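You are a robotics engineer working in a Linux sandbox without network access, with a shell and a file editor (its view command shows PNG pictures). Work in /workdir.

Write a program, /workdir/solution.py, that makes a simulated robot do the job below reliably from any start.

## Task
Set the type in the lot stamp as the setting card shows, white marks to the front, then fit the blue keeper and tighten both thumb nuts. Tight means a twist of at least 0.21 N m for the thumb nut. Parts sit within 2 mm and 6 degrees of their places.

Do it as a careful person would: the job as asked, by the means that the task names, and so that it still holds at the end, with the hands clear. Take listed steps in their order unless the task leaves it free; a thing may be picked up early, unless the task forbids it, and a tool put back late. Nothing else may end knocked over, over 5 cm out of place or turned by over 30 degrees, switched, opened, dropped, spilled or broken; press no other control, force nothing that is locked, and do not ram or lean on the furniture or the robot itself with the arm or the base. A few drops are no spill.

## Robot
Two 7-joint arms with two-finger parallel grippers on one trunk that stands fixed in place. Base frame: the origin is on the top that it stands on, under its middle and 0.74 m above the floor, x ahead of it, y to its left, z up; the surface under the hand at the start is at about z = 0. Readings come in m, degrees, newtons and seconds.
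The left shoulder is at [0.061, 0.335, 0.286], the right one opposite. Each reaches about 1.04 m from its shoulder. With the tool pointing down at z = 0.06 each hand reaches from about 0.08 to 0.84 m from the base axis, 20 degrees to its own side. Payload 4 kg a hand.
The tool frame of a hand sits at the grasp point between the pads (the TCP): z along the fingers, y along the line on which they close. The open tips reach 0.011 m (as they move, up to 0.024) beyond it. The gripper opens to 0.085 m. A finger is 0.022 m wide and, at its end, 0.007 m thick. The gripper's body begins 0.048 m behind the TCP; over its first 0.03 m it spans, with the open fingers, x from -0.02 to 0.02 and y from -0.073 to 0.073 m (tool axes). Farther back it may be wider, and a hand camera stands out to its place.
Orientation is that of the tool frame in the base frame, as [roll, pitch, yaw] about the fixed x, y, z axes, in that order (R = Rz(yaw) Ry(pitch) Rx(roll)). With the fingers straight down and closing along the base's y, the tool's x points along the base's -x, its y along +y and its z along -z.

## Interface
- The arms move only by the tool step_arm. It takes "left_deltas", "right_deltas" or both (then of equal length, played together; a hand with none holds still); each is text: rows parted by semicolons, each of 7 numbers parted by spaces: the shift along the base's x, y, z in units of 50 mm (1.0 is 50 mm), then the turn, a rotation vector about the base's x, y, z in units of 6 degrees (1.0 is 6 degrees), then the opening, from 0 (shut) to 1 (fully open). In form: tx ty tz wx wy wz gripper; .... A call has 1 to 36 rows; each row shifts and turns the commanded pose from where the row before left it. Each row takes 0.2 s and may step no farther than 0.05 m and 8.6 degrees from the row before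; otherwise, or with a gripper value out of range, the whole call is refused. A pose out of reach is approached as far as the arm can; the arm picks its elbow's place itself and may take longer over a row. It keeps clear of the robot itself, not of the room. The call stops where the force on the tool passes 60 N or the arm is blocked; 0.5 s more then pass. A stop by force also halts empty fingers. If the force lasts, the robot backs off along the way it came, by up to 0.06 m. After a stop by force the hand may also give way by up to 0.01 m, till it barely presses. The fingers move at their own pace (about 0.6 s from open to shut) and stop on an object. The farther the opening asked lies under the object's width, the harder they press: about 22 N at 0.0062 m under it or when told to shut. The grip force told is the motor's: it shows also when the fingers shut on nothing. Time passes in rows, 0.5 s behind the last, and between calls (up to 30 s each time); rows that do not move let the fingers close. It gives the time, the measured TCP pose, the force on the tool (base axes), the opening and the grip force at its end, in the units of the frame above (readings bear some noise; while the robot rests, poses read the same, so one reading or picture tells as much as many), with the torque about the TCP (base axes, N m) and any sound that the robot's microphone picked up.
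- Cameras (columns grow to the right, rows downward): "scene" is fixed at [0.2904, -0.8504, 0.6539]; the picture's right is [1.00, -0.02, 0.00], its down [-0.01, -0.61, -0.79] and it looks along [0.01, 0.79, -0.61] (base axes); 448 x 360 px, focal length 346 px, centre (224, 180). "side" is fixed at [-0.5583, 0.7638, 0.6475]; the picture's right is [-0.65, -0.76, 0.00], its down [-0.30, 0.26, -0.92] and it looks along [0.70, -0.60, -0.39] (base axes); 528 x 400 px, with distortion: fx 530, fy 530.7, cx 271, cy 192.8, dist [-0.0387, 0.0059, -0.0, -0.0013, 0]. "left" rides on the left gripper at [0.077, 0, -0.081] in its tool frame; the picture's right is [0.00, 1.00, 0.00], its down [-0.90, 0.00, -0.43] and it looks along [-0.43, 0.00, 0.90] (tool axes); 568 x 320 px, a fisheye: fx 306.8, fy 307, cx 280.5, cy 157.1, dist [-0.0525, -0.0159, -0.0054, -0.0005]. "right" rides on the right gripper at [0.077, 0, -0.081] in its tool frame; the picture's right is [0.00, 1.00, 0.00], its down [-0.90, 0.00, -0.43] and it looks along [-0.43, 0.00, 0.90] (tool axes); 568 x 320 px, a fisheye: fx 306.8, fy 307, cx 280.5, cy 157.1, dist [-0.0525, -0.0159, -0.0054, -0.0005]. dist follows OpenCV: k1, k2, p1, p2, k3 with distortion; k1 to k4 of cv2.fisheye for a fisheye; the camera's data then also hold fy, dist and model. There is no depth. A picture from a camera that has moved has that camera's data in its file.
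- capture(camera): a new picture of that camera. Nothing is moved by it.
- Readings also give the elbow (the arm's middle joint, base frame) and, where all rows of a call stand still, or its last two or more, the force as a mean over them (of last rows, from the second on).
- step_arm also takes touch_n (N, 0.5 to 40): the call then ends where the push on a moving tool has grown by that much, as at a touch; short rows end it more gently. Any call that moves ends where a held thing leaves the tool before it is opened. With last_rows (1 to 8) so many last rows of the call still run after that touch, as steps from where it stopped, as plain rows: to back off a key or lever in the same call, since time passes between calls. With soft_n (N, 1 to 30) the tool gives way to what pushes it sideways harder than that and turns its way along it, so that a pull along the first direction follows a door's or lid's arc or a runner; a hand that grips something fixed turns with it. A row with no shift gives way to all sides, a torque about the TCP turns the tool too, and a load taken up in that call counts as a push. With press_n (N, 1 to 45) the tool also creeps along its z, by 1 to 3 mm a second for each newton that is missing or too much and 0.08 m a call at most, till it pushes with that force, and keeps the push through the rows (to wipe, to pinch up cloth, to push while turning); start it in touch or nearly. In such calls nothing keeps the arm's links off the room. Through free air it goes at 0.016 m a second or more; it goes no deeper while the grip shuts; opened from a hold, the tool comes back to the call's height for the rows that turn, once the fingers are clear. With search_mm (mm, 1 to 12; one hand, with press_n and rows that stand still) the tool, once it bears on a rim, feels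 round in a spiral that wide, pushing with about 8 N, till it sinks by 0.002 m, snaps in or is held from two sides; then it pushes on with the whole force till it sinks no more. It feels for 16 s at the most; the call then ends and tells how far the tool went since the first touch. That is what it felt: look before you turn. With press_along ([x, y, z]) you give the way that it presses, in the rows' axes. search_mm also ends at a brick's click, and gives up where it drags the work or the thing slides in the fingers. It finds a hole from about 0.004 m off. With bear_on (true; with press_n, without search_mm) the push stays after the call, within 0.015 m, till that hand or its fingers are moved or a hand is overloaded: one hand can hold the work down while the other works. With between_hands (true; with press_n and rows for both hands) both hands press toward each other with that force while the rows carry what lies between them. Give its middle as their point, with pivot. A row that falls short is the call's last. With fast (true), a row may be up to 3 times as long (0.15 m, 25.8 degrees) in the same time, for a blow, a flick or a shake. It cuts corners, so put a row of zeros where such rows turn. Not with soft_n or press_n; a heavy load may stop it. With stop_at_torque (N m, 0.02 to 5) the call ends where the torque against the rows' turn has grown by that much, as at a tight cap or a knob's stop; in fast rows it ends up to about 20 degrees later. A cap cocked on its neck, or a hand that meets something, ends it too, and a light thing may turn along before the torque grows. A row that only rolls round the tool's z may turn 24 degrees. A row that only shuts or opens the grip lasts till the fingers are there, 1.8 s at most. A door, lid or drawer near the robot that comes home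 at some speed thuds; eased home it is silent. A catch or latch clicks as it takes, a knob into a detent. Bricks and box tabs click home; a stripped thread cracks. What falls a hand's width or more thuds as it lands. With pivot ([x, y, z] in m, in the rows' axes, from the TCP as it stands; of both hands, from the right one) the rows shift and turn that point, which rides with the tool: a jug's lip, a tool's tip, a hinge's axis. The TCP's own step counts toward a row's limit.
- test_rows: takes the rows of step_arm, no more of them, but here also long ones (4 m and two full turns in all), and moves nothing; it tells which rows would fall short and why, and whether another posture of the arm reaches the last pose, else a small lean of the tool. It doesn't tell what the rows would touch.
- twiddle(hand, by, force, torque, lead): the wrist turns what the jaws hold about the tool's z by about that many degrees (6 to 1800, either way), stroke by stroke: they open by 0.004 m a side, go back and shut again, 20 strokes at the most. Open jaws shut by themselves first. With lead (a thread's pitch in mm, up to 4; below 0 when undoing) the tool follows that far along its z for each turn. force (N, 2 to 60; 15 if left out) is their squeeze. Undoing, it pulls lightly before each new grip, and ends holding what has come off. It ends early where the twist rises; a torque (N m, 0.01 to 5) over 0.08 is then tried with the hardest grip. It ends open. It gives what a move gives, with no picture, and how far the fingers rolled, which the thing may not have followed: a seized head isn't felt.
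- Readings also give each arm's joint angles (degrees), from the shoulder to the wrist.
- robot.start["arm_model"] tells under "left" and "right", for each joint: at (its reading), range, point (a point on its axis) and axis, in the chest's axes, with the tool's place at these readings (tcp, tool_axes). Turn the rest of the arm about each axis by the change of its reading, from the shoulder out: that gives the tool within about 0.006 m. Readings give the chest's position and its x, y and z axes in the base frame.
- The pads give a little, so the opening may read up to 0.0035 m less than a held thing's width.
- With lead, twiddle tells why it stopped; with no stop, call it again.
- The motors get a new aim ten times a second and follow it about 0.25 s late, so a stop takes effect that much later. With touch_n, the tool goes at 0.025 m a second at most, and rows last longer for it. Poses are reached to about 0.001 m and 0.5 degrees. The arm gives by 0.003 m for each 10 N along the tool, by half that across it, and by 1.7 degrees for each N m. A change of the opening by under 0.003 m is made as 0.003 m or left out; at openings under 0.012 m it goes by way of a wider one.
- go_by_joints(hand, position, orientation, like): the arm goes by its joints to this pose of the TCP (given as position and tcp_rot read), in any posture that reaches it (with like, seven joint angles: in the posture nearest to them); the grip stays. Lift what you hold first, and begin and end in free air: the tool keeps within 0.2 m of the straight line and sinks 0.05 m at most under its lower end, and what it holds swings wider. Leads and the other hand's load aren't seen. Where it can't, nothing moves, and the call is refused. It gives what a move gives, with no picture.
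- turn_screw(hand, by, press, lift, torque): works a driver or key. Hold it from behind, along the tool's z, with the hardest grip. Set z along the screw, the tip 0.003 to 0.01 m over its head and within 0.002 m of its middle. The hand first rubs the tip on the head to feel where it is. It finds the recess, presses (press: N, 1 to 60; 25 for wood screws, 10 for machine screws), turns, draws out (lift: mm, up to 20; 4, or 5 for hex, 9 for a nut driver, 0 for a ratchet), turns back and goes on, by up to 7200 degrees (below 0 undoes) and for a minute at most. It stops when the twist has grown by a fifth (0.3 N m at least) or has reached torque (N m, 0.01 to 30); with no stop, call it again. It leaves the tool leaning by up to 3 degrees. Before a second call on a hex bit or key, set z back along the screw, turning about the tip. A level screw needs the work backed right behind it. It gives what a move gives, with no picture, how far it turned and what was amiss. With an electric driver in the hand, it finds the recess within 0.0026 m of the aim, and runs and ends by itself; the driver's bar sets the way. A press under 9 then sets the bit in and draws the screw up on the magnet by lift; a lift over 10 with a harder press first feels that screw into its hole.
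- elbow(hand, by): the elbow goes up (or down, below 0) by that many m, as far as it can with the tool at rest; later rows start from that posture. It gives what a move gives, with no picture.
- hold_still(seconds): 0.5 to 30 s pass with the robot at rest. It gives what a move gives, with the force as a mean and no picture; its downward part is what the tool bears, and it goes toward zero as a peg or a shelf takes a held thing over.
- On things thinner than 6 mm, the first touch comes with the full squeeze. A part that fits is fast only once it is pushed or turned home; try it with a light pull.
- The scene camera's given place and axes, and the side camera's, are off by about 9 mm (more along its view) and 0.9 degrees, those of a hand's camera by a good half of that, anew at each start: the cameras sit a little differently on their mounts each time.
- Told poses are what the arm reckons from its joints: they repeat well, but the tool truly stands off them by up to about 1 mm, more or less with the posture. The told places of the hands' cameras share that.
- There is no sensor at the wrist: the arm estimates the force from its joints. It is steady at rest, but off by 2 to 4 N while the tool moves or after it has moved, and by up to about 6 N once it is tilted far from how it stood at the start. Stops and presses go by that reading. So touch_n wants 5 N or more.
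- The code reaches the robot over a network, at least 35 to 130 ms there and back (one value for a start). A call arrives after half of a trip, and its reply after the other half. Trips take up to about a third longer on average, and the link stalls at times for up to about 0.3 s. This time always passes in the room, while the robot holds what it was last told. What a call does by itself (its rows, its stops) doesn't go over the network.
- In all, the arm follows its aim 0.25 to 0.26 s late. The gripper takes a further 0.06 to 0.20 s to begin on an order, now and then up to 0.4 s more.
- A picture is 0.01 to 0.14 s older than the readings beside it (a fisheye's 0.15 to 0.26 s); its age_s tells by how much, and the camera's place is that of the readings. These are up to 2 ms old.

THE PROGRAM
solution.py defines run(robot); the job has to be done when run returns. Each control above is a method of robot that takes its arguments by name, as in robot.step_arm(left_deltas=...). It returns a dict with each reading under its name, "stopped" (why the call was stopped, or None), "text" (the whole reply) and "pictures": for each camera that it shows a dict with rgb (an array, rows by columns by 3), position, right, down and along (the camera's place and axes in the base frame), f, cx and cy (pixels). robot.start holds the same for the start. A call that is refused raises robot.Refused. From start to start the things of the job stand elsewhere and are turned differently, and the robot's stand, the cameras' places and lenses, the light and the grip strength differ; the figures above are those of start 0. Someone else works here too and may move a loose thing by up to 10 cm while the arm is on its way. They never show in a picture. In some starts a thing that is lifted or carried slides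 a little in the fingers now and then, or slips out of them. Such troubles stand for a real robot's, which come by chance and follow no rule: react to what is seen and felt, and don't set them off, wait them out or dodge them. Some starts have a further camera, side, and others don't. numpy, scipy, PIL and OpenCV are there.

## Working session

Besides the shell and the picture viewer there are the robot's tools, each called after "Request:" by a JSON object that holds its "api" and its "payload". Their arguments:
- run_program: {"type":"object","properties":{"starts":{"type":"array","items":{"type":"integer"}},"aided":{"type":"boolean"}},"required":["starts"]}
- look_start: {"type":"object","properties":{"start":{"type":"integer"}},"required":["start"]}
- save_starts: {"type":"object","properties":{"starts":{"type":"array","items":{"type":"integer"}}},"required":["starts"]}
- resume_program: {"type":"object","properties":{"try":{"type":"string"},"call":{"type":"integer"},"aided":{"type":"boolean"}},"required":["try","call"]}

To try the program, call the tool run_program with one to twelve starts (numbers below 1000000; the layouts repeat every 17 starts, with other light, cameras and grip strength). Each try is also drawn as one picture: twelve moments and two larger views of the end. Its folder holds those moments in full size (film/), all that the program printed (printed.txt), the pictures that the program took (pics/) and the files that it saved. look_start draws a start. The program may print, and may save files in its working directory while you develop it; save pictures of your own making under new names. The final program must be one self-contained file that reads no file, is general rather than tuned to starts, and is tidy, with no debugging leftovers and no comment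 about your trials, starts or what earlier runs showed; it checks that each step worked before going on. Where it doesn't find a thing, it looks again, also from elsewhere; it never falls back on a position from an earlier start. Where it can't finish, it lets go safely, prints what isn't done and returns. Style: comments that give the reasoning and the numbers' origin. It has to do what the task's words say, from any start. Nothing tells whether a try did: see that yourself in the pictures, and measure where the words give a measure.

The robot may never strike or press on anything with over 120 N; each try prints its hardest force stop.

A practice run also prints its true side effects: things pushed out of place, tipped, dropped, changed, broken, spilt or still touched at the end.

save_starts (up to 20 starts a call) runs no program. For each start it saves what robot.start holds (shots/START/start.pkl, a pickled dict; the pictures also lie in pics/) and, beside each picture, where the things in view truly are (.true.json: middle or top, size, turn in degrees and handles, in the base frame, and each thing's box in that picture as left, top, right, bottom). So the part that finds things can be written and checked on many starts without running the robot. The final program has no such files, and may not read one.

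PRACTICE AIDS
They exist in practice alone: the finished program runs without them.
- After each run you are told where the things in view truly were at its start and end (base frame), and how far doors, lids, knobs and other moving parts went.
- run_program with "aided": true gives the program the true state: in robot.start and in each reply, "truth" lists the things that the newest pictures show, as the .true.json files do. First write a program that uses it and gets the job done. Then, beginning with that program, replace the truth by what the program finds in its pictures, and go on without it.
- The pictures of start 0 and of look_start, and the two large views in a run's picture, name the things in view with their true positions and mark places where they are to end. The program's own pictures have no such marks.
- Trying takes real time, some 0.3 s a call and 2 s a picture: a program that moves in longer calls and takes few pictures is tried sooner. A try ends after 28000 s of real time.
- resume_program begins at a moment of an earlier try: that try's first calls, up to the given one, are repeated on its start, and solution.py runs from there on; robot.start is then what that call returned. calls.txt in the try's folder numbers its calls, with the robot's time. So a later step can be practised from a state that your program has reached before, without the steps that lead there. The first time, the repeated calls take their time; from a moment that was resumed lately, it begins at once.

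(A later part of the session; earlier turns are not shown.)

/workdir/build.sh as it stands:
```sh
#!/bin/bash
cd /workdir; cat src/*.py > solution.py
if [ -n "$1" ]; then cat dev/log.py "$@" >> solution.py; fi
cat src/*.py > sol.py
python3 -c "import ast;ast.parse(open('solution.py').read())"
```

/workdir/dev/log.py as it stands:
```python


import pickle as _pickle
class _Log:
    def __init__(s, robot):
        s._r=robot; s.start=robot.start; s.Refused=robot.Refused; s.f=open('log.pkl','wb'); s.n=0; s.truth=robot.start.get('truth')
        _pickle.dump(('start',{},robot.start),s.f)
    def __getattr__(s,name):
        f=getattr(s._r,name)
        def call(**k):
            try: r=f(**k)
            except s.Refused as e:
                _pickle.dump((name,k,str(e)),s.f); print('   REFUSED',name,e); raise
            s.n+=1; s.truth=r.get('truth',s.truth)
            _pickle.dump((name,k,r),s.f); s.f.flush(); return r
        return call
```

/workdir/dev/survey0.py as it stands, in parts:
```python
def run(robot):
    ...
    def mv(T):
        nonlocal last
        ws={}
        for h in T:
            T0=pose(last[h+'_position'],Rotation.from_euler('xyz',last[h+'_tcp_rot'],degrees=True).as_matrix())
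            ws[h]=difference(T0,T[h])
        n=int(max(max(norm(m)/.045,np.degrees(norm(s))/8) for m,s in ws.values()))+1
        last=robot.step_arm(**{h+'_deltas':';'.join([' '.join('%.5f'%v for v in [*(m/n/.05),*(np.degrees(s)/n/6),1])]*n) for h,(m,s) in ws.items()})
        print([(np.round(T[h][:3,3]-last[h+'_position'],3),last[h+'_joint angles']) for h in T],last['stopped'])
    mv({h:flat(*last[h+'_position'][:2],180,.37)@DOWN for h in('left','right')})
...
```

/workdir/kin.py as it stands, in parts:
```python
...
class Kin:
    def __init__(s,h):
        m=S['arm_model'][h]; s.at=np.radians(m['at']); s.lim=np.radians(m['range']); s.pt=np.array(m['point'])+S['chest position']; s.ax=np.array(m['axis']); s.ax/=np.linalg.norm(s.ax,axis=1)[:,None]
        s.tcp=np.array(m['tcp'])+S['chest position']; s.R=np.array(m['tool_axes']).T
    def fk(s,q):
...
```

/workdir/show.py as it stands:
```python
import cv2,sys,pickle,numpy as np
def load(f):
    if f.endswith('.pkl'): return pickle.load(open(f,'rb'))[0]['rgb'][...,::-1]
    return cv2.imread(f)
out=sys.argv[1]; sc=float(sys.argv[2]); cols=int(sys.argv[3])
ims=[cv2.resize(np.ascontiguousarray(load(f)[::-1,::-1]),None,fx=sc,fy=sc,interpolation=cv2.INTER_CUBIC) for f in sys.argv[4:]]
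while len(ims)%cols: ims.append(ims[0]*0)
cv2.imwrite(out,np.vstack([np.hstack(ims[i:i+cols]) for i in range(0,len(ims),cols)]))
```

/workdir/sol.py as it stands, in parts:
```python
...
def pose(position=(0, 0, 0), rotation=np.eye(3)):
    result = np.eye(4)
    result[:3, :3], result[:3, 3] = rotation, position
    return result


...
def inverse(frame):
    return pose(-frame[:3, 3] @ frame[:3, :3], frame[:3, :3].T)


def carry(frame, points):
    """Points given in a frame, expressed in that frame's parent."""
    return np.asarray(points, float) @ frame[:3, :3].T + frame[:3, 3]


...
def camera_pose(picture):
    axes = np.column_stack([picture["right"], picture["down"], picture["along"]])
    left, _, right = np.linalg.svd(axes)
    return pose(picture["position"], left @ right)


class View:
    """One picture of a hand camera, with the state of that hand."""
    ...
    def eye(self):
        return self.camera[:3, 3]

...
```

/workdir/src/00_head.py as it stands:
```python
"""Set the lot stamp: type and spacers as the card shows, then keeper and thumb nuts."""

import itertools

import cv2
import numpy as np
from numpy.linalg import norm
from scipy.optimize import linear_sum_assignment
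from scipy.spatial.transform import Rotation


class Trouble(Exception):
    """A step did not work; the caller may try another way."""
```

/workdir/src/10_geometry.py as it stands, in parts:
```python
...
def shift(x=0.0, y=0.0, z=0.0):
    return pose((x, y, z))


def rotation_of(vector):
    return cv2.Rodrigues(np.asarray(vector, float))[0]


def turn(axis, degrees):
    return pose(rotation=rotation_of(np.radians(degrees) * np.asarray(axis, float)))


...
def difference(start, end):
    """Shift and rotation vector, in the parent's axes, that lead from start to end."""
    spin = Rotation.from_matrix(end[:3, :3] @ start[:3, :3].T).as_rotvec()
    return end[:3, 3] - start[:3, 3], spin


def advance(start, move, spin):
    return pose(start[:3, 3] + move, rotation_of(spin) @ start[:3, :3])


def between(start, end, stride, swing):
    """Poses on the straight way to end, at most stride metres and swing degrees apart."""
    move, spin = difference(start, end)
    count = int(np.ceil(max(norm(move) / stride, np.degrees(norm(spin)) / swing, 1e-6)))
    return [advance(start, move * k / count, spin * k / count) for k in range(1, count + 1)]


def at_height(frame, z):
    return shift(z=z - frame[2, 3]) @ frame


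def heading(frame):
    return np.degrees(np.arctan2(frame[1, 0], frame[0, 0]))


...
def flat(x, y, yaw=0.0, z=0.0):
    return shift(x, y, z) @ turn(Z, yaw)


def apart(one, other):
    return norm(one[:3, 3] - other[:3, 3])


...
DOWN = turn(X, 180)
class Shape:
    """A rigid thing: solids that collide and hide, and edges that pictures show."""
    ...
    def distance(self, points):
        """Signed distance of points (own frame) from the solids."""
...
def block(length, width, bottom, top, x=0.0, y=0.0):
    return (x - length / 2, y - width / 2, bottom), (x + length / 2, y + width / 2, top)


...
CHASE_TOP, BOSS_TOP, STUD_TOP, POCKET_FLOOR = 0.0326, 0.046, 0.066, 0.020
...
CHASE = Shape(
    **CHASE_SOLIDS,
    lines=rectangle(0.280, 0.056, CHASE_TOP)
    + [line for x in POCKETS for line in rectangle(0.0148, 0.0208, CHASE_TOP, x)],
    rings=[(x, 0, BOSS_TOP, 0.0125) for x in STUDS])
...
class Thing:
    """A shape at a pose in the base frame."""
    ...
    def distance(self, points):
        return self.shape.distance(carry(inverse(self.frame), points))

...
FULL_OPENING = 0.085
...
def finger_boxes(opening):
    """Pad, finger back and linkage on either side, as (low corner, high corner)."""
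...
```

Request:
{"api": "run_program", "payload": {"starts": [10,12], "aided": true}}

```text
start 10: the program ran to its end; ended at 10 s after 13 calls; force stops 0; side effects: none; picture: runs/007_start10/film.png
truly, at the start (base frame, m): letter p type middle [0.224, -0.066, 0.027], turned -135.0 degrees; figure seven type middle [0.678, 0.388, 0.027], turned -135.0 degrees; brass spacer middle [0.09, -0.063, 0.017], turned -131.0 degrees; figure two type middle [0.571, 0.436, 0.027], turned -135.0 degrees; figure five type middle [0.482, 0.347, 0.027], turned -135.0 degrees; figure four type middle [0.511, 0.377, 0.027], turned -135.0 degrees; figure three type middle [0.541, 0.406, 0.027], turned -135.0 degrees; brass spacer middle [0.12, -0.08, 0.01], turned 40.0 degrees; letter g type middle [0.589, 0.299, 0.027], turned -135.0 degrees; letter r type middle [0.194, -0.096, 0.027], turned -135.0 degrees; letter k type middle [0.254, -0.036, 0.027], turned -135.0 degrees; figure one type middle [0.6, 0.466, 0.027], turned -135.0 degrees; keeper plate middle [0.268, 0.386, 0.004], turned 9.0 degrees; thumb nut middle [0.211, 0.074, 0.008], turned -155.0 degrees; thumb nut middle [0.123, 0.069, 0.008], turned 55.0 degrees; setting card middle [0.49, -0.034, 0.133], turned -131.0 degrees
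truly, at the end (base frame, m): letter p type middle [0.224, -0.066, 0.027], turned -135.0 degrees; figure seven type middle [0.678, 0.388, 0.027], turned -135.0 degrees; brass spacer middle [0.09, -0.063, 0.017], turned -131.0 degrees; figure two type middle [0.571, 0.436, 0.027], turned -135.0 degrees; figure five type middle [0.482, 0.347, 0.027], turned -135.0 degrees; figure four type middle [0.511, 0.377, 0.027], turned -135.0 degrees; figure three type middle [0.541, 0.406, 0.027], turned -135.0 degrees; brass spacer middle [0.12, -0.08, 0.01], turned 40.0 degrees; letter g type middle [0.589, 0.299, 0.027], turned -135.0 degrees; letter r type middle [0.194, -0.096, 0.027], turned -135.0 degrees; letter k type middle [0.254, -0.036, 0.027], turned -135.0 degrees; figure one type middle [0.6, 0.466, 0.027], turned -135.0 degrees; keeper plate middle [0.268, 0.386, 0.004], turned 9.0 degrees; thumb nut middle [0.211, 0.074, 0.008], turned -155.0 degrees; thumb nut middle [0.123, 0.069, 0.008], turned 55.0 degrees; setting card middle [0.49, -0.034, 0.133], turned -131.0 degrees
[(array([0.   , 0.001, 0.   ]), [-13.5, 25.9, 28.4, 63.6, -12.0, 93.1, -141.2]), (array([0., 0., 0.]), [51.8, 27.1, -0.6, 59.4, 0.2, 93.4, 127.7])] None
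[(array([-0.021, -0.045, -0.   ]), [15.3, 16.9, 24.3, 79.7, -3.5, 105.6, -171.0]), (array([-0.   , -0.064, -0.001]), [17.7, 14.5, 6.4, 81.4, -5.5, 104.2, 169.0])] stopped in row 9 (right hand): the arm was blocked (forearm on something outside); the commanded pose is now the measured one
[(array([-0.   ,  0.001, -0.   ]), [62.3, 27.0, 70.3, 76.3, -24.1, 103.4, -175.8]), (array([ 0.   , -0.   ,  0.001]), [23.1, 17.6, 4.9, 74.8, -4.6, 97.5, 161.6])] None
[(array([-0.061,  0.134, -0.001]), [59.6, 25.1, 75.2, 81.0, -24.2, 105.2, -175.1]), (array([-0.06 , -0.14 ,  0.001]), [18.7, 14.7, 7.3, 79.4, -6.6, 98.4, 160.8])] stopped in row 3 (right hand): the arm was blocked; the commanded pose is now the measured one

start 12: the program ran to its end; ended at 10 s after 13 calls; force stops 0; side effects: none; picture: runs/007_start12/film.png
truly, at the start (base frame, m): letter p type middle [0.355, -0.388, 0.027], turned -90.0 degrees; figure seven type middle [0.355, 0.254, 0.027], turned -90.0 degrees; brass spacer middle [0.448, -0.362, 0.017], turned -30.0 degrees; figure two type middle [0.245, 0.212, 0.027], turned -90.0 degrees; figure five type middle [0.245, 0.086, 0.027], turned -90.0 degrees; figure four type middle [0.245, 0.128, 0.027], turned -90.0 degrees; figure three type middle [0.245, 0.17, 0.027], turned -90.0 degrees; brass spacer middle [0.289, -0.546, 0.017], turned 105.0 degrees; letter g type middle [0.355, 0.128, 0.027], turned -90.0 degrees; letter r type middle [0.355, -0.43, 0.027], turned -90.0 degrees; letter k type middle [0.355, -0.346, 0.027], turned -90.0 degrees; figure one type middle [0.245, 0.254, 0.027], turned -90.0 degrees; keeper plate middle [0.165, -0.11, 0.004], turned -71.0 degrees; thumb nut middle [0.141, -0.287, 0.008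], turned -118.0 degrees; thumb nut middle [0.217, -0.463, 0.008], turned -82.0 degrees; setting card middle [0.569, -0.12, 0.133], turned -93.0 degrees
truly, at the end (base frame, m): letter p type middle [0.355, -0.388, 0.027], turned -90.0 degrees; figure seven type middle [0.355, 0.254, 0.027], turned -90.0 degrees; brass spacer middle [0.448, -0.362, 0.017], turned -30.0 degrees; figure two type middle [0.245, 0.212, 0.027], turned -90.0 degrees; figure five type middle [0.245, 0.086, 0.027], turned -90.0 degrees; figure four type middle [0.245, 0.128, 0.027], turned -90.0 degrees; figure three type middle [0.245, 0.17, 0.027], turned -90.0 degrees; brass spacer middle [0.289, -0.546, 0.017], turned 105.0 degrees; letter g type middle [0.355, 0.128, 0.027], turned -90.0 degrees; letter r type middle [0.355, -0.43, 0.027], turned -90.0 degrees; letter k type middle [0.355, -0.346, 0.027], turned -90.0 degrees; figure one type middle [0.245, 0.254, 0.027], turned -90.0 degrees; keeper plate middle [0.165, -0.11, 0.004], turned -71.0 degrees; thumb nut middle [0.141, -0.287, 0.008], turned -118.0 degrees; thumb nut middle [0.217, -0.463, 0.008], turned -82.0 degrees; letter c type middle [0.355, 0.212, 0.027], turned -90.0 degrees
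[(array([ 0.   ,  0.   , -0.001]), [33.5, 25.6, -4.9, 61.8, 2.2, 92.6, 142.0]), (array([ 0., -0.,  0.]), [47.6, 24.8, 87.2, 85.4, -24.8, 92.9, -142.1])] None
[(array([-0.   , -0.001, -0.   ]), [1.4, 16.7, -2.8, 80.4, -1.4, 108.0, 175.5]), (array([0., 0., 0.]), [51.5, 32.2, 82.8, 82.2, -19.4, 114.6, -148.6])] None
[(array([0.   , 0.   , 0.001]), [14.1, 17.7, -8.3, 75.0, -1.2, 96.6, 157.8]), (array([-0., -0., -0.]), [65.5, 35.3, 87.2, 76.2, -33.1, 109.6, -165.4])] None
[(array([ 0.   , -0.001, -0.   ]), [-11.3, 12.4, 5.4, 86.1, -9.2, 105.5, 161.2]), (array([ 0.001,  0.   , -0.   ]), [39.3, 30.8, 90.3, 88.0, -24.1, 116.0, -163.2])] None
```

View /workdir/runs/007_start10/film.png

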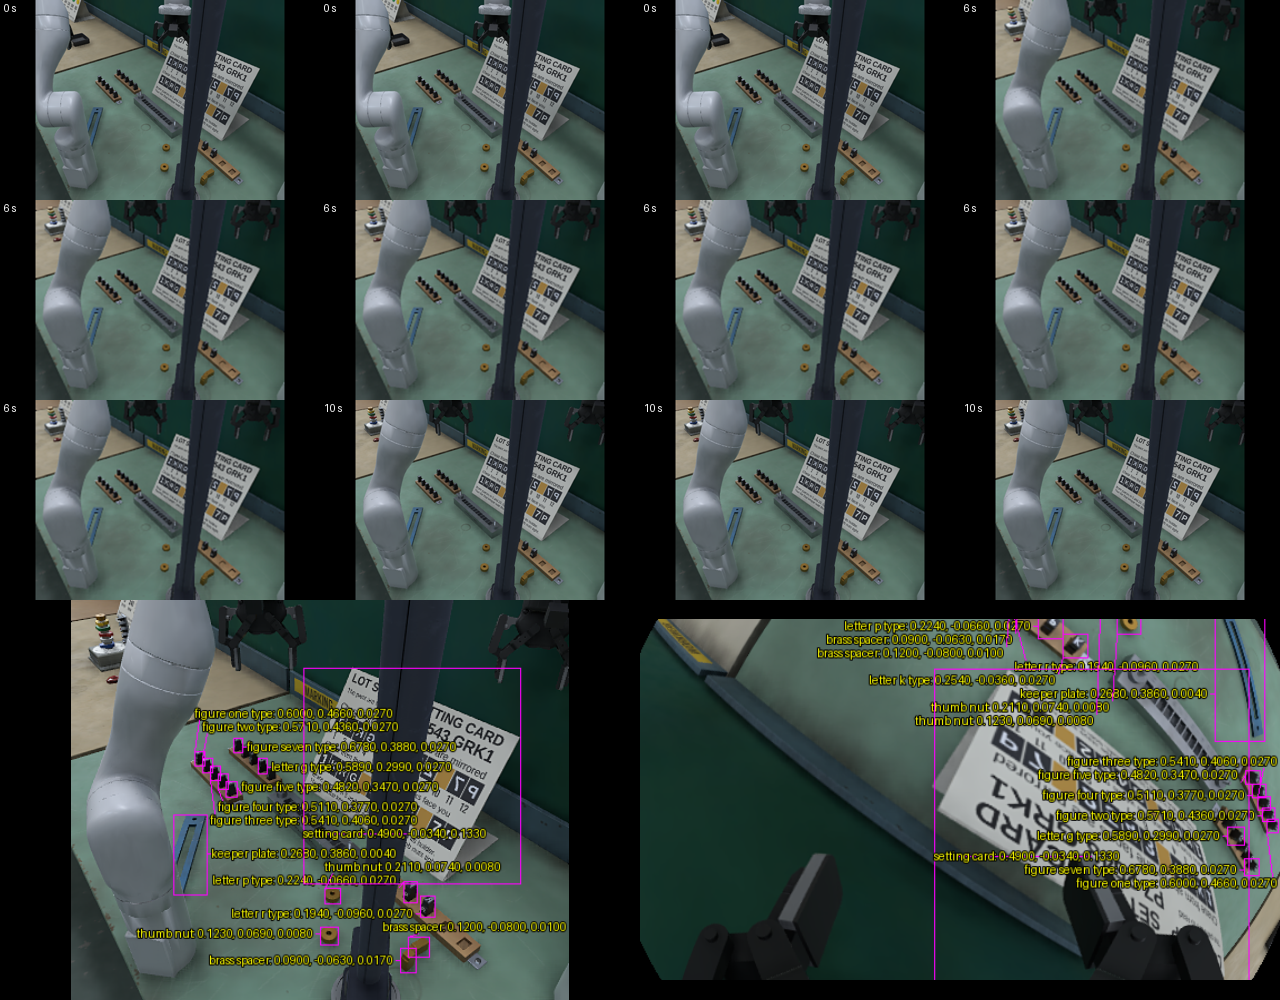

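```bash
cd /workdir; d=runs/007_start10/pics; ls $d/*.png | tr '\n' ' '; python3 show.py pics/a.png 1.2 2 $(ls $d/*left.png $d/*right.png | sort | head -8)
```

```text
runs/007_start10/pics/000_left.png runs/007_start10/pics/000_right.png runs/007_start10/pics/000_scene.png runs/007_start10/pics/000_side.png runs/007_start10/pics/004_left.png runs/007_start10/pics/005_right.png runs/007_start10/pics/009_left.png runs/007_start10/pics/010_right.png runs/007_start10/pics/013_left.png runs/007_start10/pics/014_right.png 
```

View /workdir/pics/a.png

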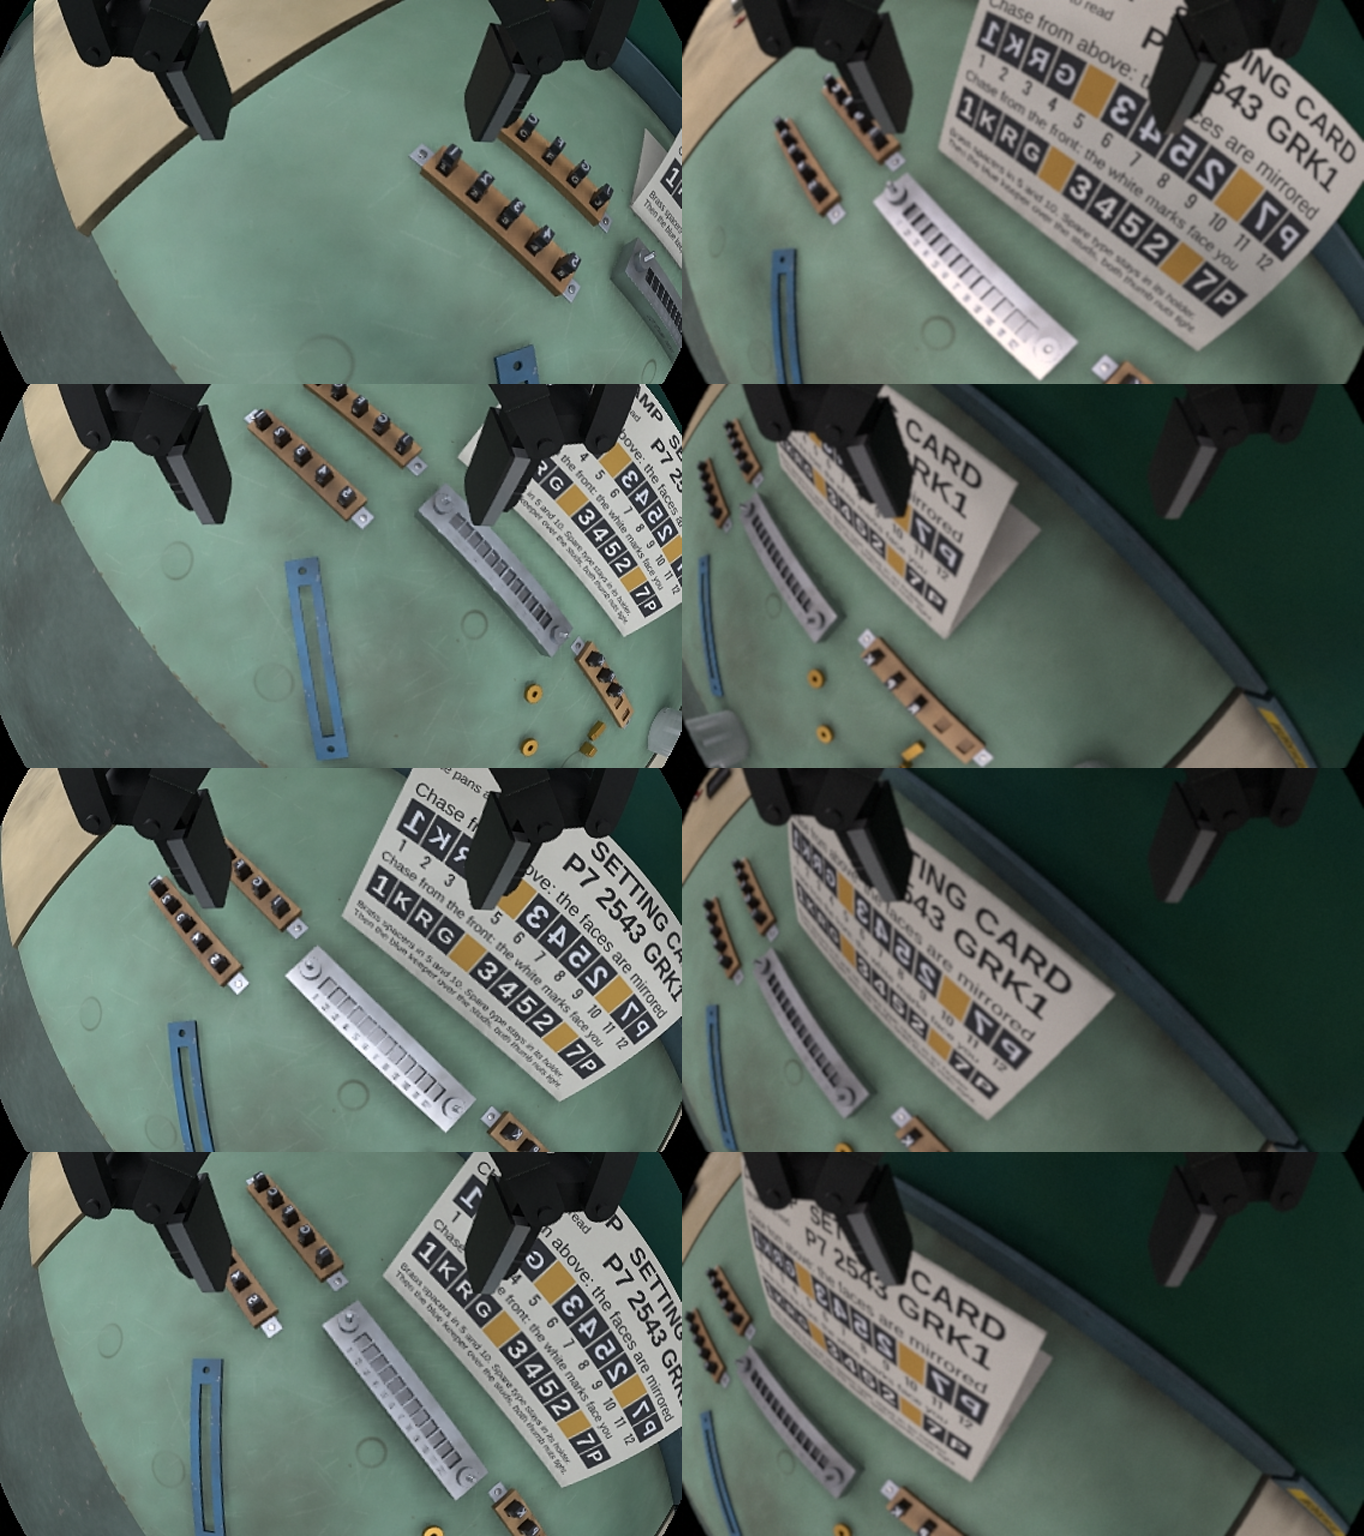

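```bash
cd /workdir
python3 - <<'E'
import pickle,cv2,numpy as np
from sol import *
ims=[]
for s,cam in((2,'side'),(5,'side'),(16,'side'),(7,'side')):
    d=pickle.load(open(f'shots/{s}/start.pkl','rb')); p=d['pictures'][cam]; C=camera_pose(p); sc=1.6
    im=cv2.resize(np.ascontiguousarray(p['rgb'][...,::-1]),None,fx=sc,fy=sc,interpolation=cv2.INTER_CUBIC)
    def pr(P):
        q=carry(inverse(C),P); K=np.array([[p['f'],0,p['cx']],[0,p['fy'],p['cy']],[0,0,1]])
        return cv2.projectPoints(q,np.zeros(3),np.zeros(3),K,np.array(p['dist'],float))[0][:,0]*sc
    def dots(P,c):
        for u in pr(P): 
            if abs(u).max()<3000: cv2.circle(im,tuple(u.round().astype(int).tolist()),2,c,-1)
    dots(np.array([(x,0,z) for x in np.arange(-.1,.11,.05) for z in np.arange(0,.6,.05)]),(0,0,255))
    h='left' if p['position'][1]>0 else 'right'
    T=pose(d[h+'_position'],Rotation.from_euler('xyz',d[h+'_tcp_rot'],degrees=True).as_matrix())
    dots(carry(T,[(x,0,z) for x in np.arange(-.1,.11,.05) for z in np.arange(-.3,.01,.05)]),(0,255,255))
    ims.append(im)
cv2.imwrite('pics/a.png',np.vstack([np.hstack(ims[:2]),np.hstack(ims[2:])]))
E
```

```text
(no output)
```

View /workdir/pics/a.png

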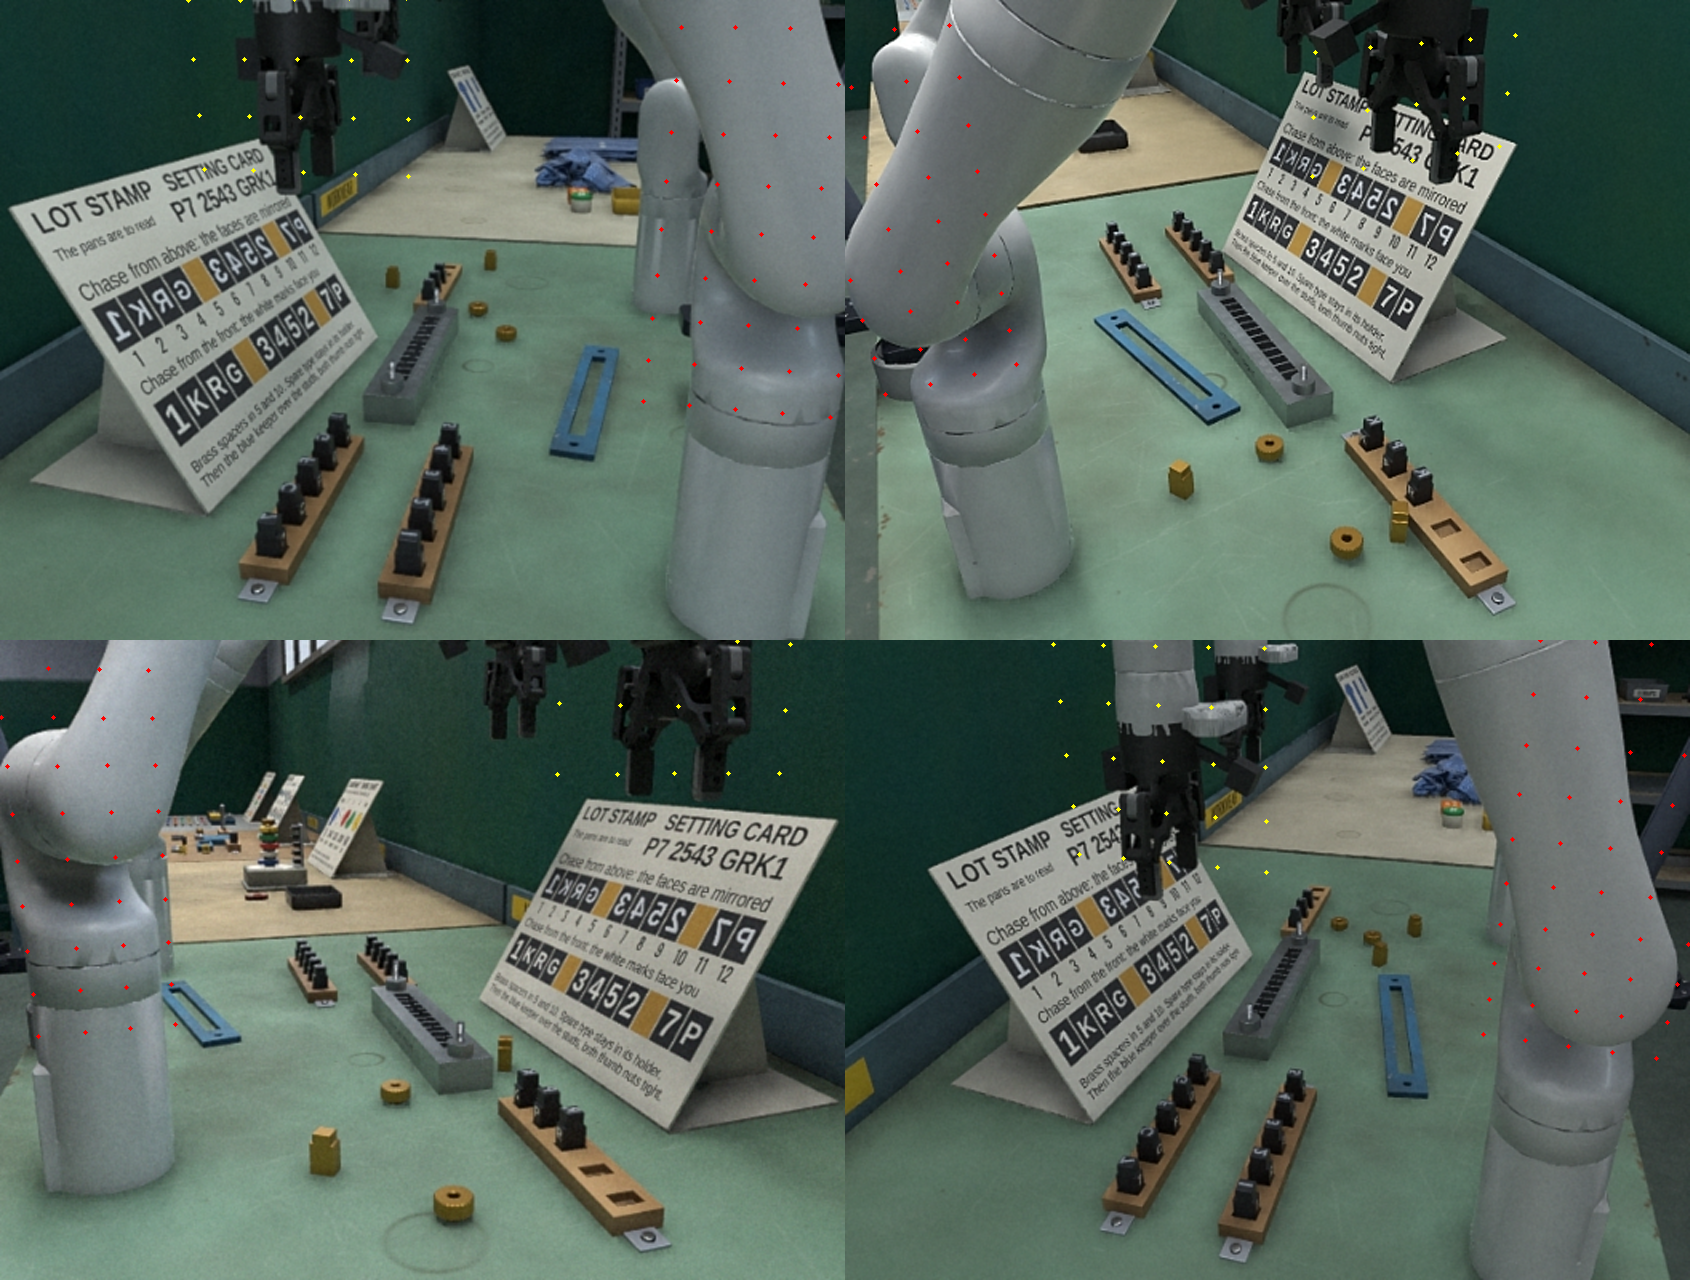

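```bash
cd /workdir; cat >> src/10_geometry.py <<'E'


def box_points(low, high, spacing):
    """Points all over a box's surface."""
    axes = [np.linspace(a, b, int(np.ceil((b - a) / spacing)) + 1) for a, b in zip(low, high)]
    grid = np.array(list(itertools.product(*axes)))
    return grid[(np.isclose(grid, low) | np.isclose(grid, high)).any(1)]


# The rest of the hand, as the side camera shows it, with about 5 mm to spare: knuckle
# housing, camera block, cable block, the wrist's own camera and the wrist.
HAND_BODY = np.vstack(
    [box_points(low, high, 0.025) for low, high in (
        ((-0.025, -0.065, -0.080), (0.025, 0.065, -0.045)),
        ((0.050, -0.025, -0.122), (0.107, 0.025, -0.072)),
        ((-0.063, -0.020, -0.125), (-0.040, 0.020, -0.070)),
        ((0.040, -0.050, -0.175), (0.085, 0.050, -0.135)))]
    + [[(0.048 * np.cos(a), 0.048 * np.sin(a), z) for a in np.linspace(0, 2 * np.pi, 12, False)]
       for z in np.arange(-0.31, -0.07, 0.026)])


@functools.lru_cache
def hand_points(opening):
    """Points over the whole hand; close together on the pads, which work in tight places."""
    boxes = finger_boxes(opening)
    return np.vstack([box_points(low, high, spacing)
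                      for (low, high), spacing in zip(boxes, (0.0056, 0.008, 0.018) * 2)]
                     + [HAND_BODY])
E
sed -i 's/^import itertools/import functools\nimport itertools/' src/00_head.py
cat > src/30_arm.py <<'E'


# --------------------------------------------------------------------------
# One arm: kinematics, routes and moves
# --------------------------------------------------------------------------

JOINT_MARGIN = 4.0      # degrees that a planned way keeps from every joint's end
CROSSING_HEIGHTS = (0.15, 0.125, 0.22, 0.36)    # of the TCP; the last passes over the card
CROSSING_GAP = 0.015    # what the hand and its load keep from everything while crossing


class Arm:
    def __init__(self, room, name):
        self.room, self.robot, self.name = room, room.robot, name
        start = self.robot.start
        model = start["arm_model"][name]
        chest = pose(start["chest position"], np.array(start["chest axes"]).T)
        self.zero = np.radians(model["at"])
        self.limits = np.radians(model["range"])
        # Near a straight wrist, joints 5 and 7 flip round and end at their stops.
        self.limits[5, 0] = np.radians(8)
        self.pivots = carry(chest, model["point"])
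        self.axes = np.array(model["axis"]) @ chest[:3, :3].T
        self.axes /= norm(self.axes, axis=1, keepdims=True)
        self.rest_tool = chest @ pose(model["tcp"], np.array(model["tool_axes"]).T)
        self.foot = self.pivots[0] * (1, 1, 0)

        self.mount = inverse(self.tool) @ camera_pose(start["pictures"][name])
        self.mount_error = np.eye(4)
        self.mount_doubt = 0.008    # how far the fingers may be from their place in a picture
        self.grip = FULL_OPENING    # the opening last asked for
        self.load = None            # what it holds: a Thing, with its frame in the tool's
        self.parked = False

    def reading(self, what):
        return self.room.readings[f"{self.name}_{what}"]

    @property
    def tool(self):
        angles = Rotation.from_euler("xyz", self.reading("tcp_rot"), degrees=True)
        return pose(self.reading("position"), angles.as_matrix())

    @property
    def joints(self):
        return np.radians(self.reading("joint angles"))

    @property
    def opening(self):
        return self.reading("grip_width")

    # ---- kinematics

    def forward(self, joints):
        """The tool's pose, the Jacobian and the joints' places."""
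        frame, pivots, axes = np.eye(4), [], []
        for pivot, axis, angle in zip(self.pivots, self.axes, joints - self.zero):
            pivots.append(frame[:3, :3] @ pivot + frame[:3, 3])
            axes.append(frame[:3, :3] @ axis)
            rotation = rotation_of(axis * angle)
            frame = frame @ pose(pivot - rotation @ pivot, rotation)
        tool, pivots, axes = frame @ self.rest_tool, np.array(pivots), np.array(axes)
        return tool, np.vstack([np.cross(axes, tool[:3, 3] - pivots).T, axes.T]), pivots

    def follow(self, joints, path):
        """Joint angles along a path. The arm's controller takes the least joint motion for
        each step, and so does this; None if it loses the path."""
        trace, start = [], self.forward(joints)[0]
        for end in path:
            for goal in between(start, end, 0.05, 15):
                for _ in range(6):
                    tool, jacobian, _ = self.forward(joints)
                    error = np.concatenate(difference(tool, goal))
                    if norm(error) < 0.001:
                        break
                    joints = joints + jacobian.T @ np.linalg.solve(
                        jacobian @ jacobian.T + 1e-4 * np.eye(6), error)
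                else:
                    return None
                trace.append(joints)
            start = end
        return np.array(trace)

    def margin(self, trace):
        """The least room, in degrees, that any joint has along a trace."""
        if trace is None:
            return -np.inf
        links = np.array([self.forward(joints)[2][2:6] for joints in trace[::-3]])
        # 0.06 m: the links' radius and a little.
        if min((wall.distance(links).min() for wall in self.room.walls), default=1) < 0.06:
            return -np.inf
        # The elbow's stretched end leaves the arm stiff and slow, so it counts half.
        low, high = trace - self.limits[:, 0], self.limits[:, 1] - trace
        low[:, 3] /= 2
        return np.degrees(min(low.min(), high.min()))

    def posture(self, path):
        """Joint angles for a path's first pose from which the arm can follow the rest,
        elbow up if that will do; None if there are none."""
        wrist = carry(path[0], (0, 0, -0.31))
        shoulder = self.pivots[1]
        # The wrist's centre is 0.31 m behind the TCP; the links are 0.42 and 0.31 m long.
        for goal in path:
            if not 0.24 < norm(carry(goal, (0, 0, -0.31)) - shoulder) < 0.735:
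                return None
        bearing = np.arctan2(*(wrist - shoulder)[1::-1])
        best, best_margin = None, JOINT_MARGIN
        for swivel in (0, -35, 35, -70, 70):
            seed = np.radians([0, 30, swivel, 90, 0, 60, 0.0])
            place = self.forward(seed)[2][5] - shoulder
            seed[0] = (bearing - np.arctan2(place[1], place[0])) * self.axes[0, 2]
            # Roll the hand first, so that the other joints need not help with that.
            tool = self.forward(seed)[0]
            seed[6] = difference(tool, path[0])[1] @ self.forward(seed)[1][3:, 6]
            trace = self.follow(seed, path[:1])
            if trace is None:
                continue
            joints = (trace[-1] + np.pi) % (2 * np.pi) - np.pi
            margin = self.margin(self.follow(joints, path))
            if margin > best_margin:
                best, best_margin = joints, margin
            if best_margin > 10:
                break
        return best

    # ---- routes

    def clearance(self, poses, opening=None, ignore=(), loaded=True):
        """The least distance between the hand, at these poses, and the room's things."""
        points = hand_points(round(self.opening if opening is None else opening, 3))
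        if self.load is not None and loaded:
            shape = self.load.shape
            points = np.vstack([points, carry(self.load.frame, shape.points[::3])])
        return self.room.clearance(np.array([carry(p, points) for p in poses]), ignore)

    def crossings(self, start, end):
        """Ways from one raised pose to another: turning either way round, on an arc about the
        arm's foot (which keeps the reach even) or straight, tilted or held upright."""
        closing = [np.degrees(np.arctan2(p[1, 1], p[0, 1])) for p in (start, end)]
        short = (closing[1] - closing[0] + 180) % 360 - 180
        upright = [flat(*p[:2, 3], yaw + 90, p[2, 3]) @ DOWN
                   for p, yaw in zip((start, end), closing)]
        for (first, last), arc, yaw in itertools.product(
                ((start, end), upright), (True, False), (short, short - np.copysign(360, short))):
            move, spin = difference(first, pose(last[:3, 3], turn(Z, -yaw)[:3, :3] @ last[:3, :3]))
            a, b = (complex(*(p[:2, 3] - self.foot[:2])) for p in (first, last))
            count = int(max(norm(move) / 0.04, abs(yaw) / 20, np.degrees(norm(spin)) / 15)) + 1
            way = [first]
            for share in np.arange(1, count + 1) / count:
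                step = advance(first, move * share, spin * share)
                step[:3, :3] = turn(Z, yaw * share)[:3, :3] @ step[:3, :3]
                if arc:
                    spot = (abs(a) + (abs(b) - abs(a)) * share) * np.exp(
                        1j * (np.angle(a) + np.angle(b / a) * share))
                    step[:2, 3] = self.foot[:2] + (spot.real, spot.imag)
                way.append(step)
            yield [start, *way, end]

    def route(self, target, onward):
        """A way up, across and down to target, from which the onward poses can follow."""
        here, tested = self.tool, 0
        for height in CROSSING_HEIGHTS:
            up, over = (at_height(p, max(height, p[2, 3])) for p in (here, target))
            for way in self.crossings(up, over):
                if self.clearance(way) < CROSSING_GAP:
                    continue
                trace = self.follow(self.joints, way + [target, *onward])
                # The first steps only leave the place where the arm already is.
                if trace is None or self.margin(trace[min(3, len(trace) - 1):]) < JOINT_MARGIN:
                    continue
                if self.passes(way + [target, *onward]):
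                    return way + [target]
                tested += 1
                if tested == 5:
                    return None
        return None

    def passes(self, path):
        """Whether the robot itself finds the whole path in reach and clear of its own parts."""
        ends = path[:1] + path[1:-6][::len(path) // 26 + 1] + path[1:][-6:]
        reply = self.robot.test_rows(**{f"{self.name}_deltas": ";".join(self.rows(ends))})
        return "fall short" not in reply["text"]

    def travel(self, target, onward=()):
        """Go to target over the things on the bench, by way of a new posture if need be."""
        for other in self.room.arms:
            if other is not self and not other.parked:
                other.park()
        self.parked = False
        self.reach(target, onward)

    def reach(self, target, onward=()):
        way = self.route(target, onward)
        if way is None:
            self.change_posture(target, onward)
            way = self.route(target, onward)
        if way is None:
            raise Trouble(f"the {self.name} arm finds no way to {target[:3, 3].round(3)}")
        self.go(way, stride=0.025 if self.load else 0.045)

    def change_posture(self, target, onward):
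        """Take up the posture that suits target, high over the middle of the bench, where
        the wide swing of a move by joints meets nothing."""
        joints = self.posture([target, *onward])
        if joints is None:
            raise Trouble(f"{target[:3, 3].round(3)} is out of the {self.name} arm's reach")
        hub = self.room.hub(self)
        yaw = np.degrees(np.arctan2(target[1, 1], target[0, 1])) + 90
        goal = flat(*hub[:2], yaw, hub[2]) @ DOWN
        ways = self.crossings(at_height(target, max(target[2, 3], 0.125)), goal)
        trace = self.follow(joints, next(ways))
        if trace is None:
            raise Trouble(f"the {self.name} arm has no posture for {target[:3, 3].round(3)}")
        here = self.tool
        for change in (0, 45, -45, 90, -90, 180):
            yaw = np.degrees(np.arctan2(here[1, 1], here[0, 1])) + 90 + change
            way = self.route(flat(*hub[:2], yaw, hub[2]) @ DOWN, ())
            if way is not None:
                self.go(way, stride=0.03)
                break
        else:
            self.go([at_height(here, hub[2])], stride=0.02, strict=False)
        like = np.clip(trace[-1], self.limits[:, 0] + 0.1, self.limits[:, 1] - 0.1)
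        try:
            self.room.note(self.robot.go_by_joints(
                hand=self.name, position=goal[:3, 3].tolist(), like=np.degrees(like).tolist(),
                orientation=Rotation.from_matrix(goal[:3, :3]).as_euler("xyz", True).tolist()))
        except self.robot.Refused as refusal:
            raise Trouble(f"the {self.name} arm cannot change its posture: {refusal}") from None

    def park(self):
        """Wait high up at the arm's own side, leaving the bench to the other arm."""
        spot = self.room.parking(self)
        yaw = heading(self.tool)
        for change in (0, 45, -45, 90, -90, 135, -135, 180):
            way = self.route(flat(*spot[:2], yaw + change, spot[2]) @ DOWN, ())
            if way is not None:
                self.go(way, stride=0.045)
                self.parked = True
                return
        self.reach(flat(*spot[:2], 180, spot[2]) @ DOWN)
        self.parked = True

    # ---- moves

    def row(self, move=(0, 0, 0), spin=(0, 0, 0)):
        values = [*np.divide(move, 0.05), *np.degrees(spin) / 6, self.grip / FULL_OPENING]
        return " ".join(f"{value:.5f}" for value in values)

    def rows(self, poses):
        return [self.row(*difference(a, b)) for a, b in zip([self.tool, *poses], poses)]

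    def play(self, rows, **options):
        """Send rows; gives the reason if the robot stopped them."""
        for first in range(0, len(rows), 36):
            reply = self.robot.step_arm(
                **{f"{self.name}_deltas": ";".join(rows[first:first + 36])}, **options)
            self.room.note(reply)
            if reply["stopped"]:
                return reply["stopped"]
        return None

    def go(self, path, stride=0.02, strict=True):
        """Straight lines through the poses of path, in free air."""
        poses, start = [], self.tool
        for end in path:
            if apart(start, end) > 1e-5 or norm(difference(start, end)[1]) > 1e-4:
                poses += between(start, end, stride, 8)
            start = end
        stopped = self.play(self.rows(poses) or [self.row()])
        move, spin = difference(self.tool, path[-1])
        # A reading taken under load is off by the arm's give, and so is the move after it.
        if not stopped and (norm(move) > 0.002 or norm(spin) > 0.02):
            stopped = self.play(self.rows(between(self.tool, path[-1], stride, 8)))
            move, spin = difference(self.tool, path[-1])
        if strict and (stopped or norm(move) > 0.004 or norm(spin) > 0.04):
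            raise Trouble(f"the {self.name} arm did not arrive: {stopped or 'it fell short'}")

    def settle(self, target, points, tolerance=0.00015):
        """Creep up on target till these points (tool frame) are that near their places,
        sideways. The joints stick and slip by up to a millimetre, so it takes some tries."""
        for attempt in range(9):
            error = carry(target, points) - carry(self.tool, points)
            if (attempt and norm(error[:, :2], axis=1).max() < tolerance * (1 + attempt / 8)
                    and np.abs(error[:, 2]).max() < 0.0007):
                return
            move, spin = difference(self.tool, target)
            if norm(move) > 0.004 or norm(spin) > 0.05:
                self.go([target], stride=0.01)
                continue
            gain = 0.6 if attempt else 1
            # Three rows at rest: the arm creeps on by 0.3 mm after a call's end.
            self.play([self.row(move * gain, spin * gain)] + [self.row()] * 3)

    def lower(self, depth, force, stride=0.002):
        """Straight down till the push has grown by force; tells whether it did."""
        count = max(1, int(np.ceil(depth / stride)))
        return self.play([self.row((0, 0, -depth / count))] * count, touch_n=force) is not None

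    def rise(self, height, stride=0.01):
        count = max(1, int(np.ceil(height / stride)))
        return self.play([self.row((0, 0, height / count))] * count)

    def set_grip(self, opening):
        self.grip = opening
        self.play([self.row()] * 3)

    def look(self):
        """A picture at rest: the fisheye's are up to 0.26 s old."""
        self.room.note(self.robot.hold_still(seconds=0.6))
        picture = self.robot.capture(camera=self.name)["pictures"][self.name]
        return View(picture, self, self.opening)
E
cat > src/40_room.py <<'E'


# --------------------------------------------------------------------------
# What is known of the bench
# --------------------------------------------------------------------------

class Room:
    def __init__(self, robot):
        self.robot, self.readings = robot, dict(robot.start)
        self.walls = []         # tall things that the arm's links must miss too
        self.things = []        # the parts on the bench
        self.chase = None
        self.arms = [Arm(self, "left"), Arm(self, "right")]
        # The camera mast with its bracket, and the columns that the arms stand on.
        self.trunk = Thing(Shape(
            [block(0.10, 0.21, 0.045, 0.115)],
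            [(0, 0, 0.052, 0, 0.1), (0, 0, 0.035, 0, 0.8)]
            + [(*arm.foot[:2], 0.052, 0, 0.29) for arm in self.arms]), np.eye(4))

    def note(self, reply):
        self.readings.update(reply)
        return reply

    def clearance(self, points, ignore=()):
        points = points.reshape(-1, 3)
        least = points[:, 2].min()
        for thing in [self.trunk, *self.walls]:
            least = min(least, thing.distance(points).min())
        low = points[points[:, 2] < STUD_TOP + 0.04]
        for thing in self.things:
            if len(low) and thing not in ignore:
                least = min(least, thing.distance(low).min())
        return least

    def hub(self, arm):
        """A point high over the bench, at a comfortable reach, toward the chase's front."""
        way = carry(self.chase.frame, (0, -0.12, 0)) - arm.foot
        return arm.foot + 0.38 * way / norm(way) + 0.36 * Z

    def parking(self, arm):
        """Along the bench, outward from the arm's foot, and well short of the wall."""
        frame = self.chase.frame
        foot = carry(inverse(frame), arm.foot)
        other = carry(inverse(frame), sum(a.foot for a in self.arms) - arm.foot)
        forward = np.clip(0.05 - foot[1], 0, 0.22)
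        sideways = np.copysign(np.sqrt(0.33 ** 2 - forward ** 2), foot[0] - other[0])
        return carry(frame, foot + (sideways, forward, 0.34))
E
cat > dev/survey1.py <<'E'

def true_chase(robot):
    k=[t for t in robot.start['truth'] if t['name']=='letter k type'][0]
    return flat(*k['centre'][:2],k['yaw'])@shift(-.216,-.03)
def run(robot):
    import time
    robot=_Log(robot); room=Room(robot)
    for a in room.arms:
        a.go([at_height(a.tool,.36)],stride=.04); a.look()
        a.go([a.tool@shift(z=-.31)@turn(Y,25)@shift(z=.31)],stride=.04,strict=False); a.look()
    C=true_chase(robot); room.chase=Thing(CHASE,C); room.things.append(room.chase)
    room.walls=[Thing(Shape([((-2,.33,0),(2,1,2)),((-.4,.1,0),(.4,.4,.28))]),C)]
    for x,y in((-.35,-.1),(0,-.15),(.35,-.15),(.35,.05)):
        P=carry(C,(x,y,0)); done=False
        for a in sorted(room.arms,key=lambda a:abs(norm(P-a.foot)-.42)):
            for yaw,pitch in itertools.product((-90,0,180,90),(20,10)):
                R=flat(0,0,heading(C)+yaw)@DOWN@turn(Y,pitch)
                cam=R@a.mount; T=pose(P-cam[:3,2]*.44-cam[:3,3],R[:3,:3])
                if a.clearance([T])<.02 or a.posture([T]) is None: continue
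                t=time.time()
                try: a.travel(T)
                except Trouble as e: print('  trouble',e); continue
                print(a.name,x,y,yaw,pitch,a.reading('joint angles'),round(time.time()-t,1)); a.look(); done=True; break
            if done: break
    print(room.readings['time'])
E
./build.sh dev/survey1.py; python3 - <<'E'
from sol import *
import pickle,time
class R: start=pickle.load(open('shots/0/start.pkl','rb'))
room=Room(R)
np.set_printoptions(suppress=True,precision=1)
for a in room.arms:
  for p in [(.375,0,0),(.375,0,90),(.375,0,-90),(.375,0,180),(.245,.404,-90),(.3,-.4,-90)]:
    t=time.time();q=a.posture([flat(*p,.05)@DOWN]); print(a.name,p,None if q is None else np.degrees(q),round(time.time()-t,3))
print(len(hand_points(.03)))
E
```

```text
left (0.375, 0, 0) [ 46.1  39.5  -0.  103.6   0.   36.9 -46.2] 0.004
left (0.375, 0, 90) [  46.1   39.5   -0.   103.6    0.    36.9 -136.2] 0.003
left (0.375, 0, -90) [ 46.1  39.5  -0.  103.6   0.   36.9  43.8] 0.003
left (0.375, 0, 180) [ 46.1  39.5  -0.  103.6   0.   37.  133.8] 0.003
left (0.245, 0.404, -90) None 0.0
left (0.3, -0.4, -90) None 0.0
right (0.375, 0, 0) [ 46.1  39.5  -0.  103.6   0.1  36.9 -46.2] 0.003
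right (0.375, 0, 90) [ 46.1  39.5  -0.  103.6   0.1  36.9  43.8] 0.003
right (0.375, 0, -90) [  46.1   39.5   -0.   103.6    0.1   36.9 -136.2] 0.003
right (0.375, 0, 180) [ 46.1  39.5  -0.  103.6   0.1  36.9 133.8] 0.003
right (0.245, 0.404, -90) None 0.0
right (0.3, -0.4, -90) None 0.029
634
```

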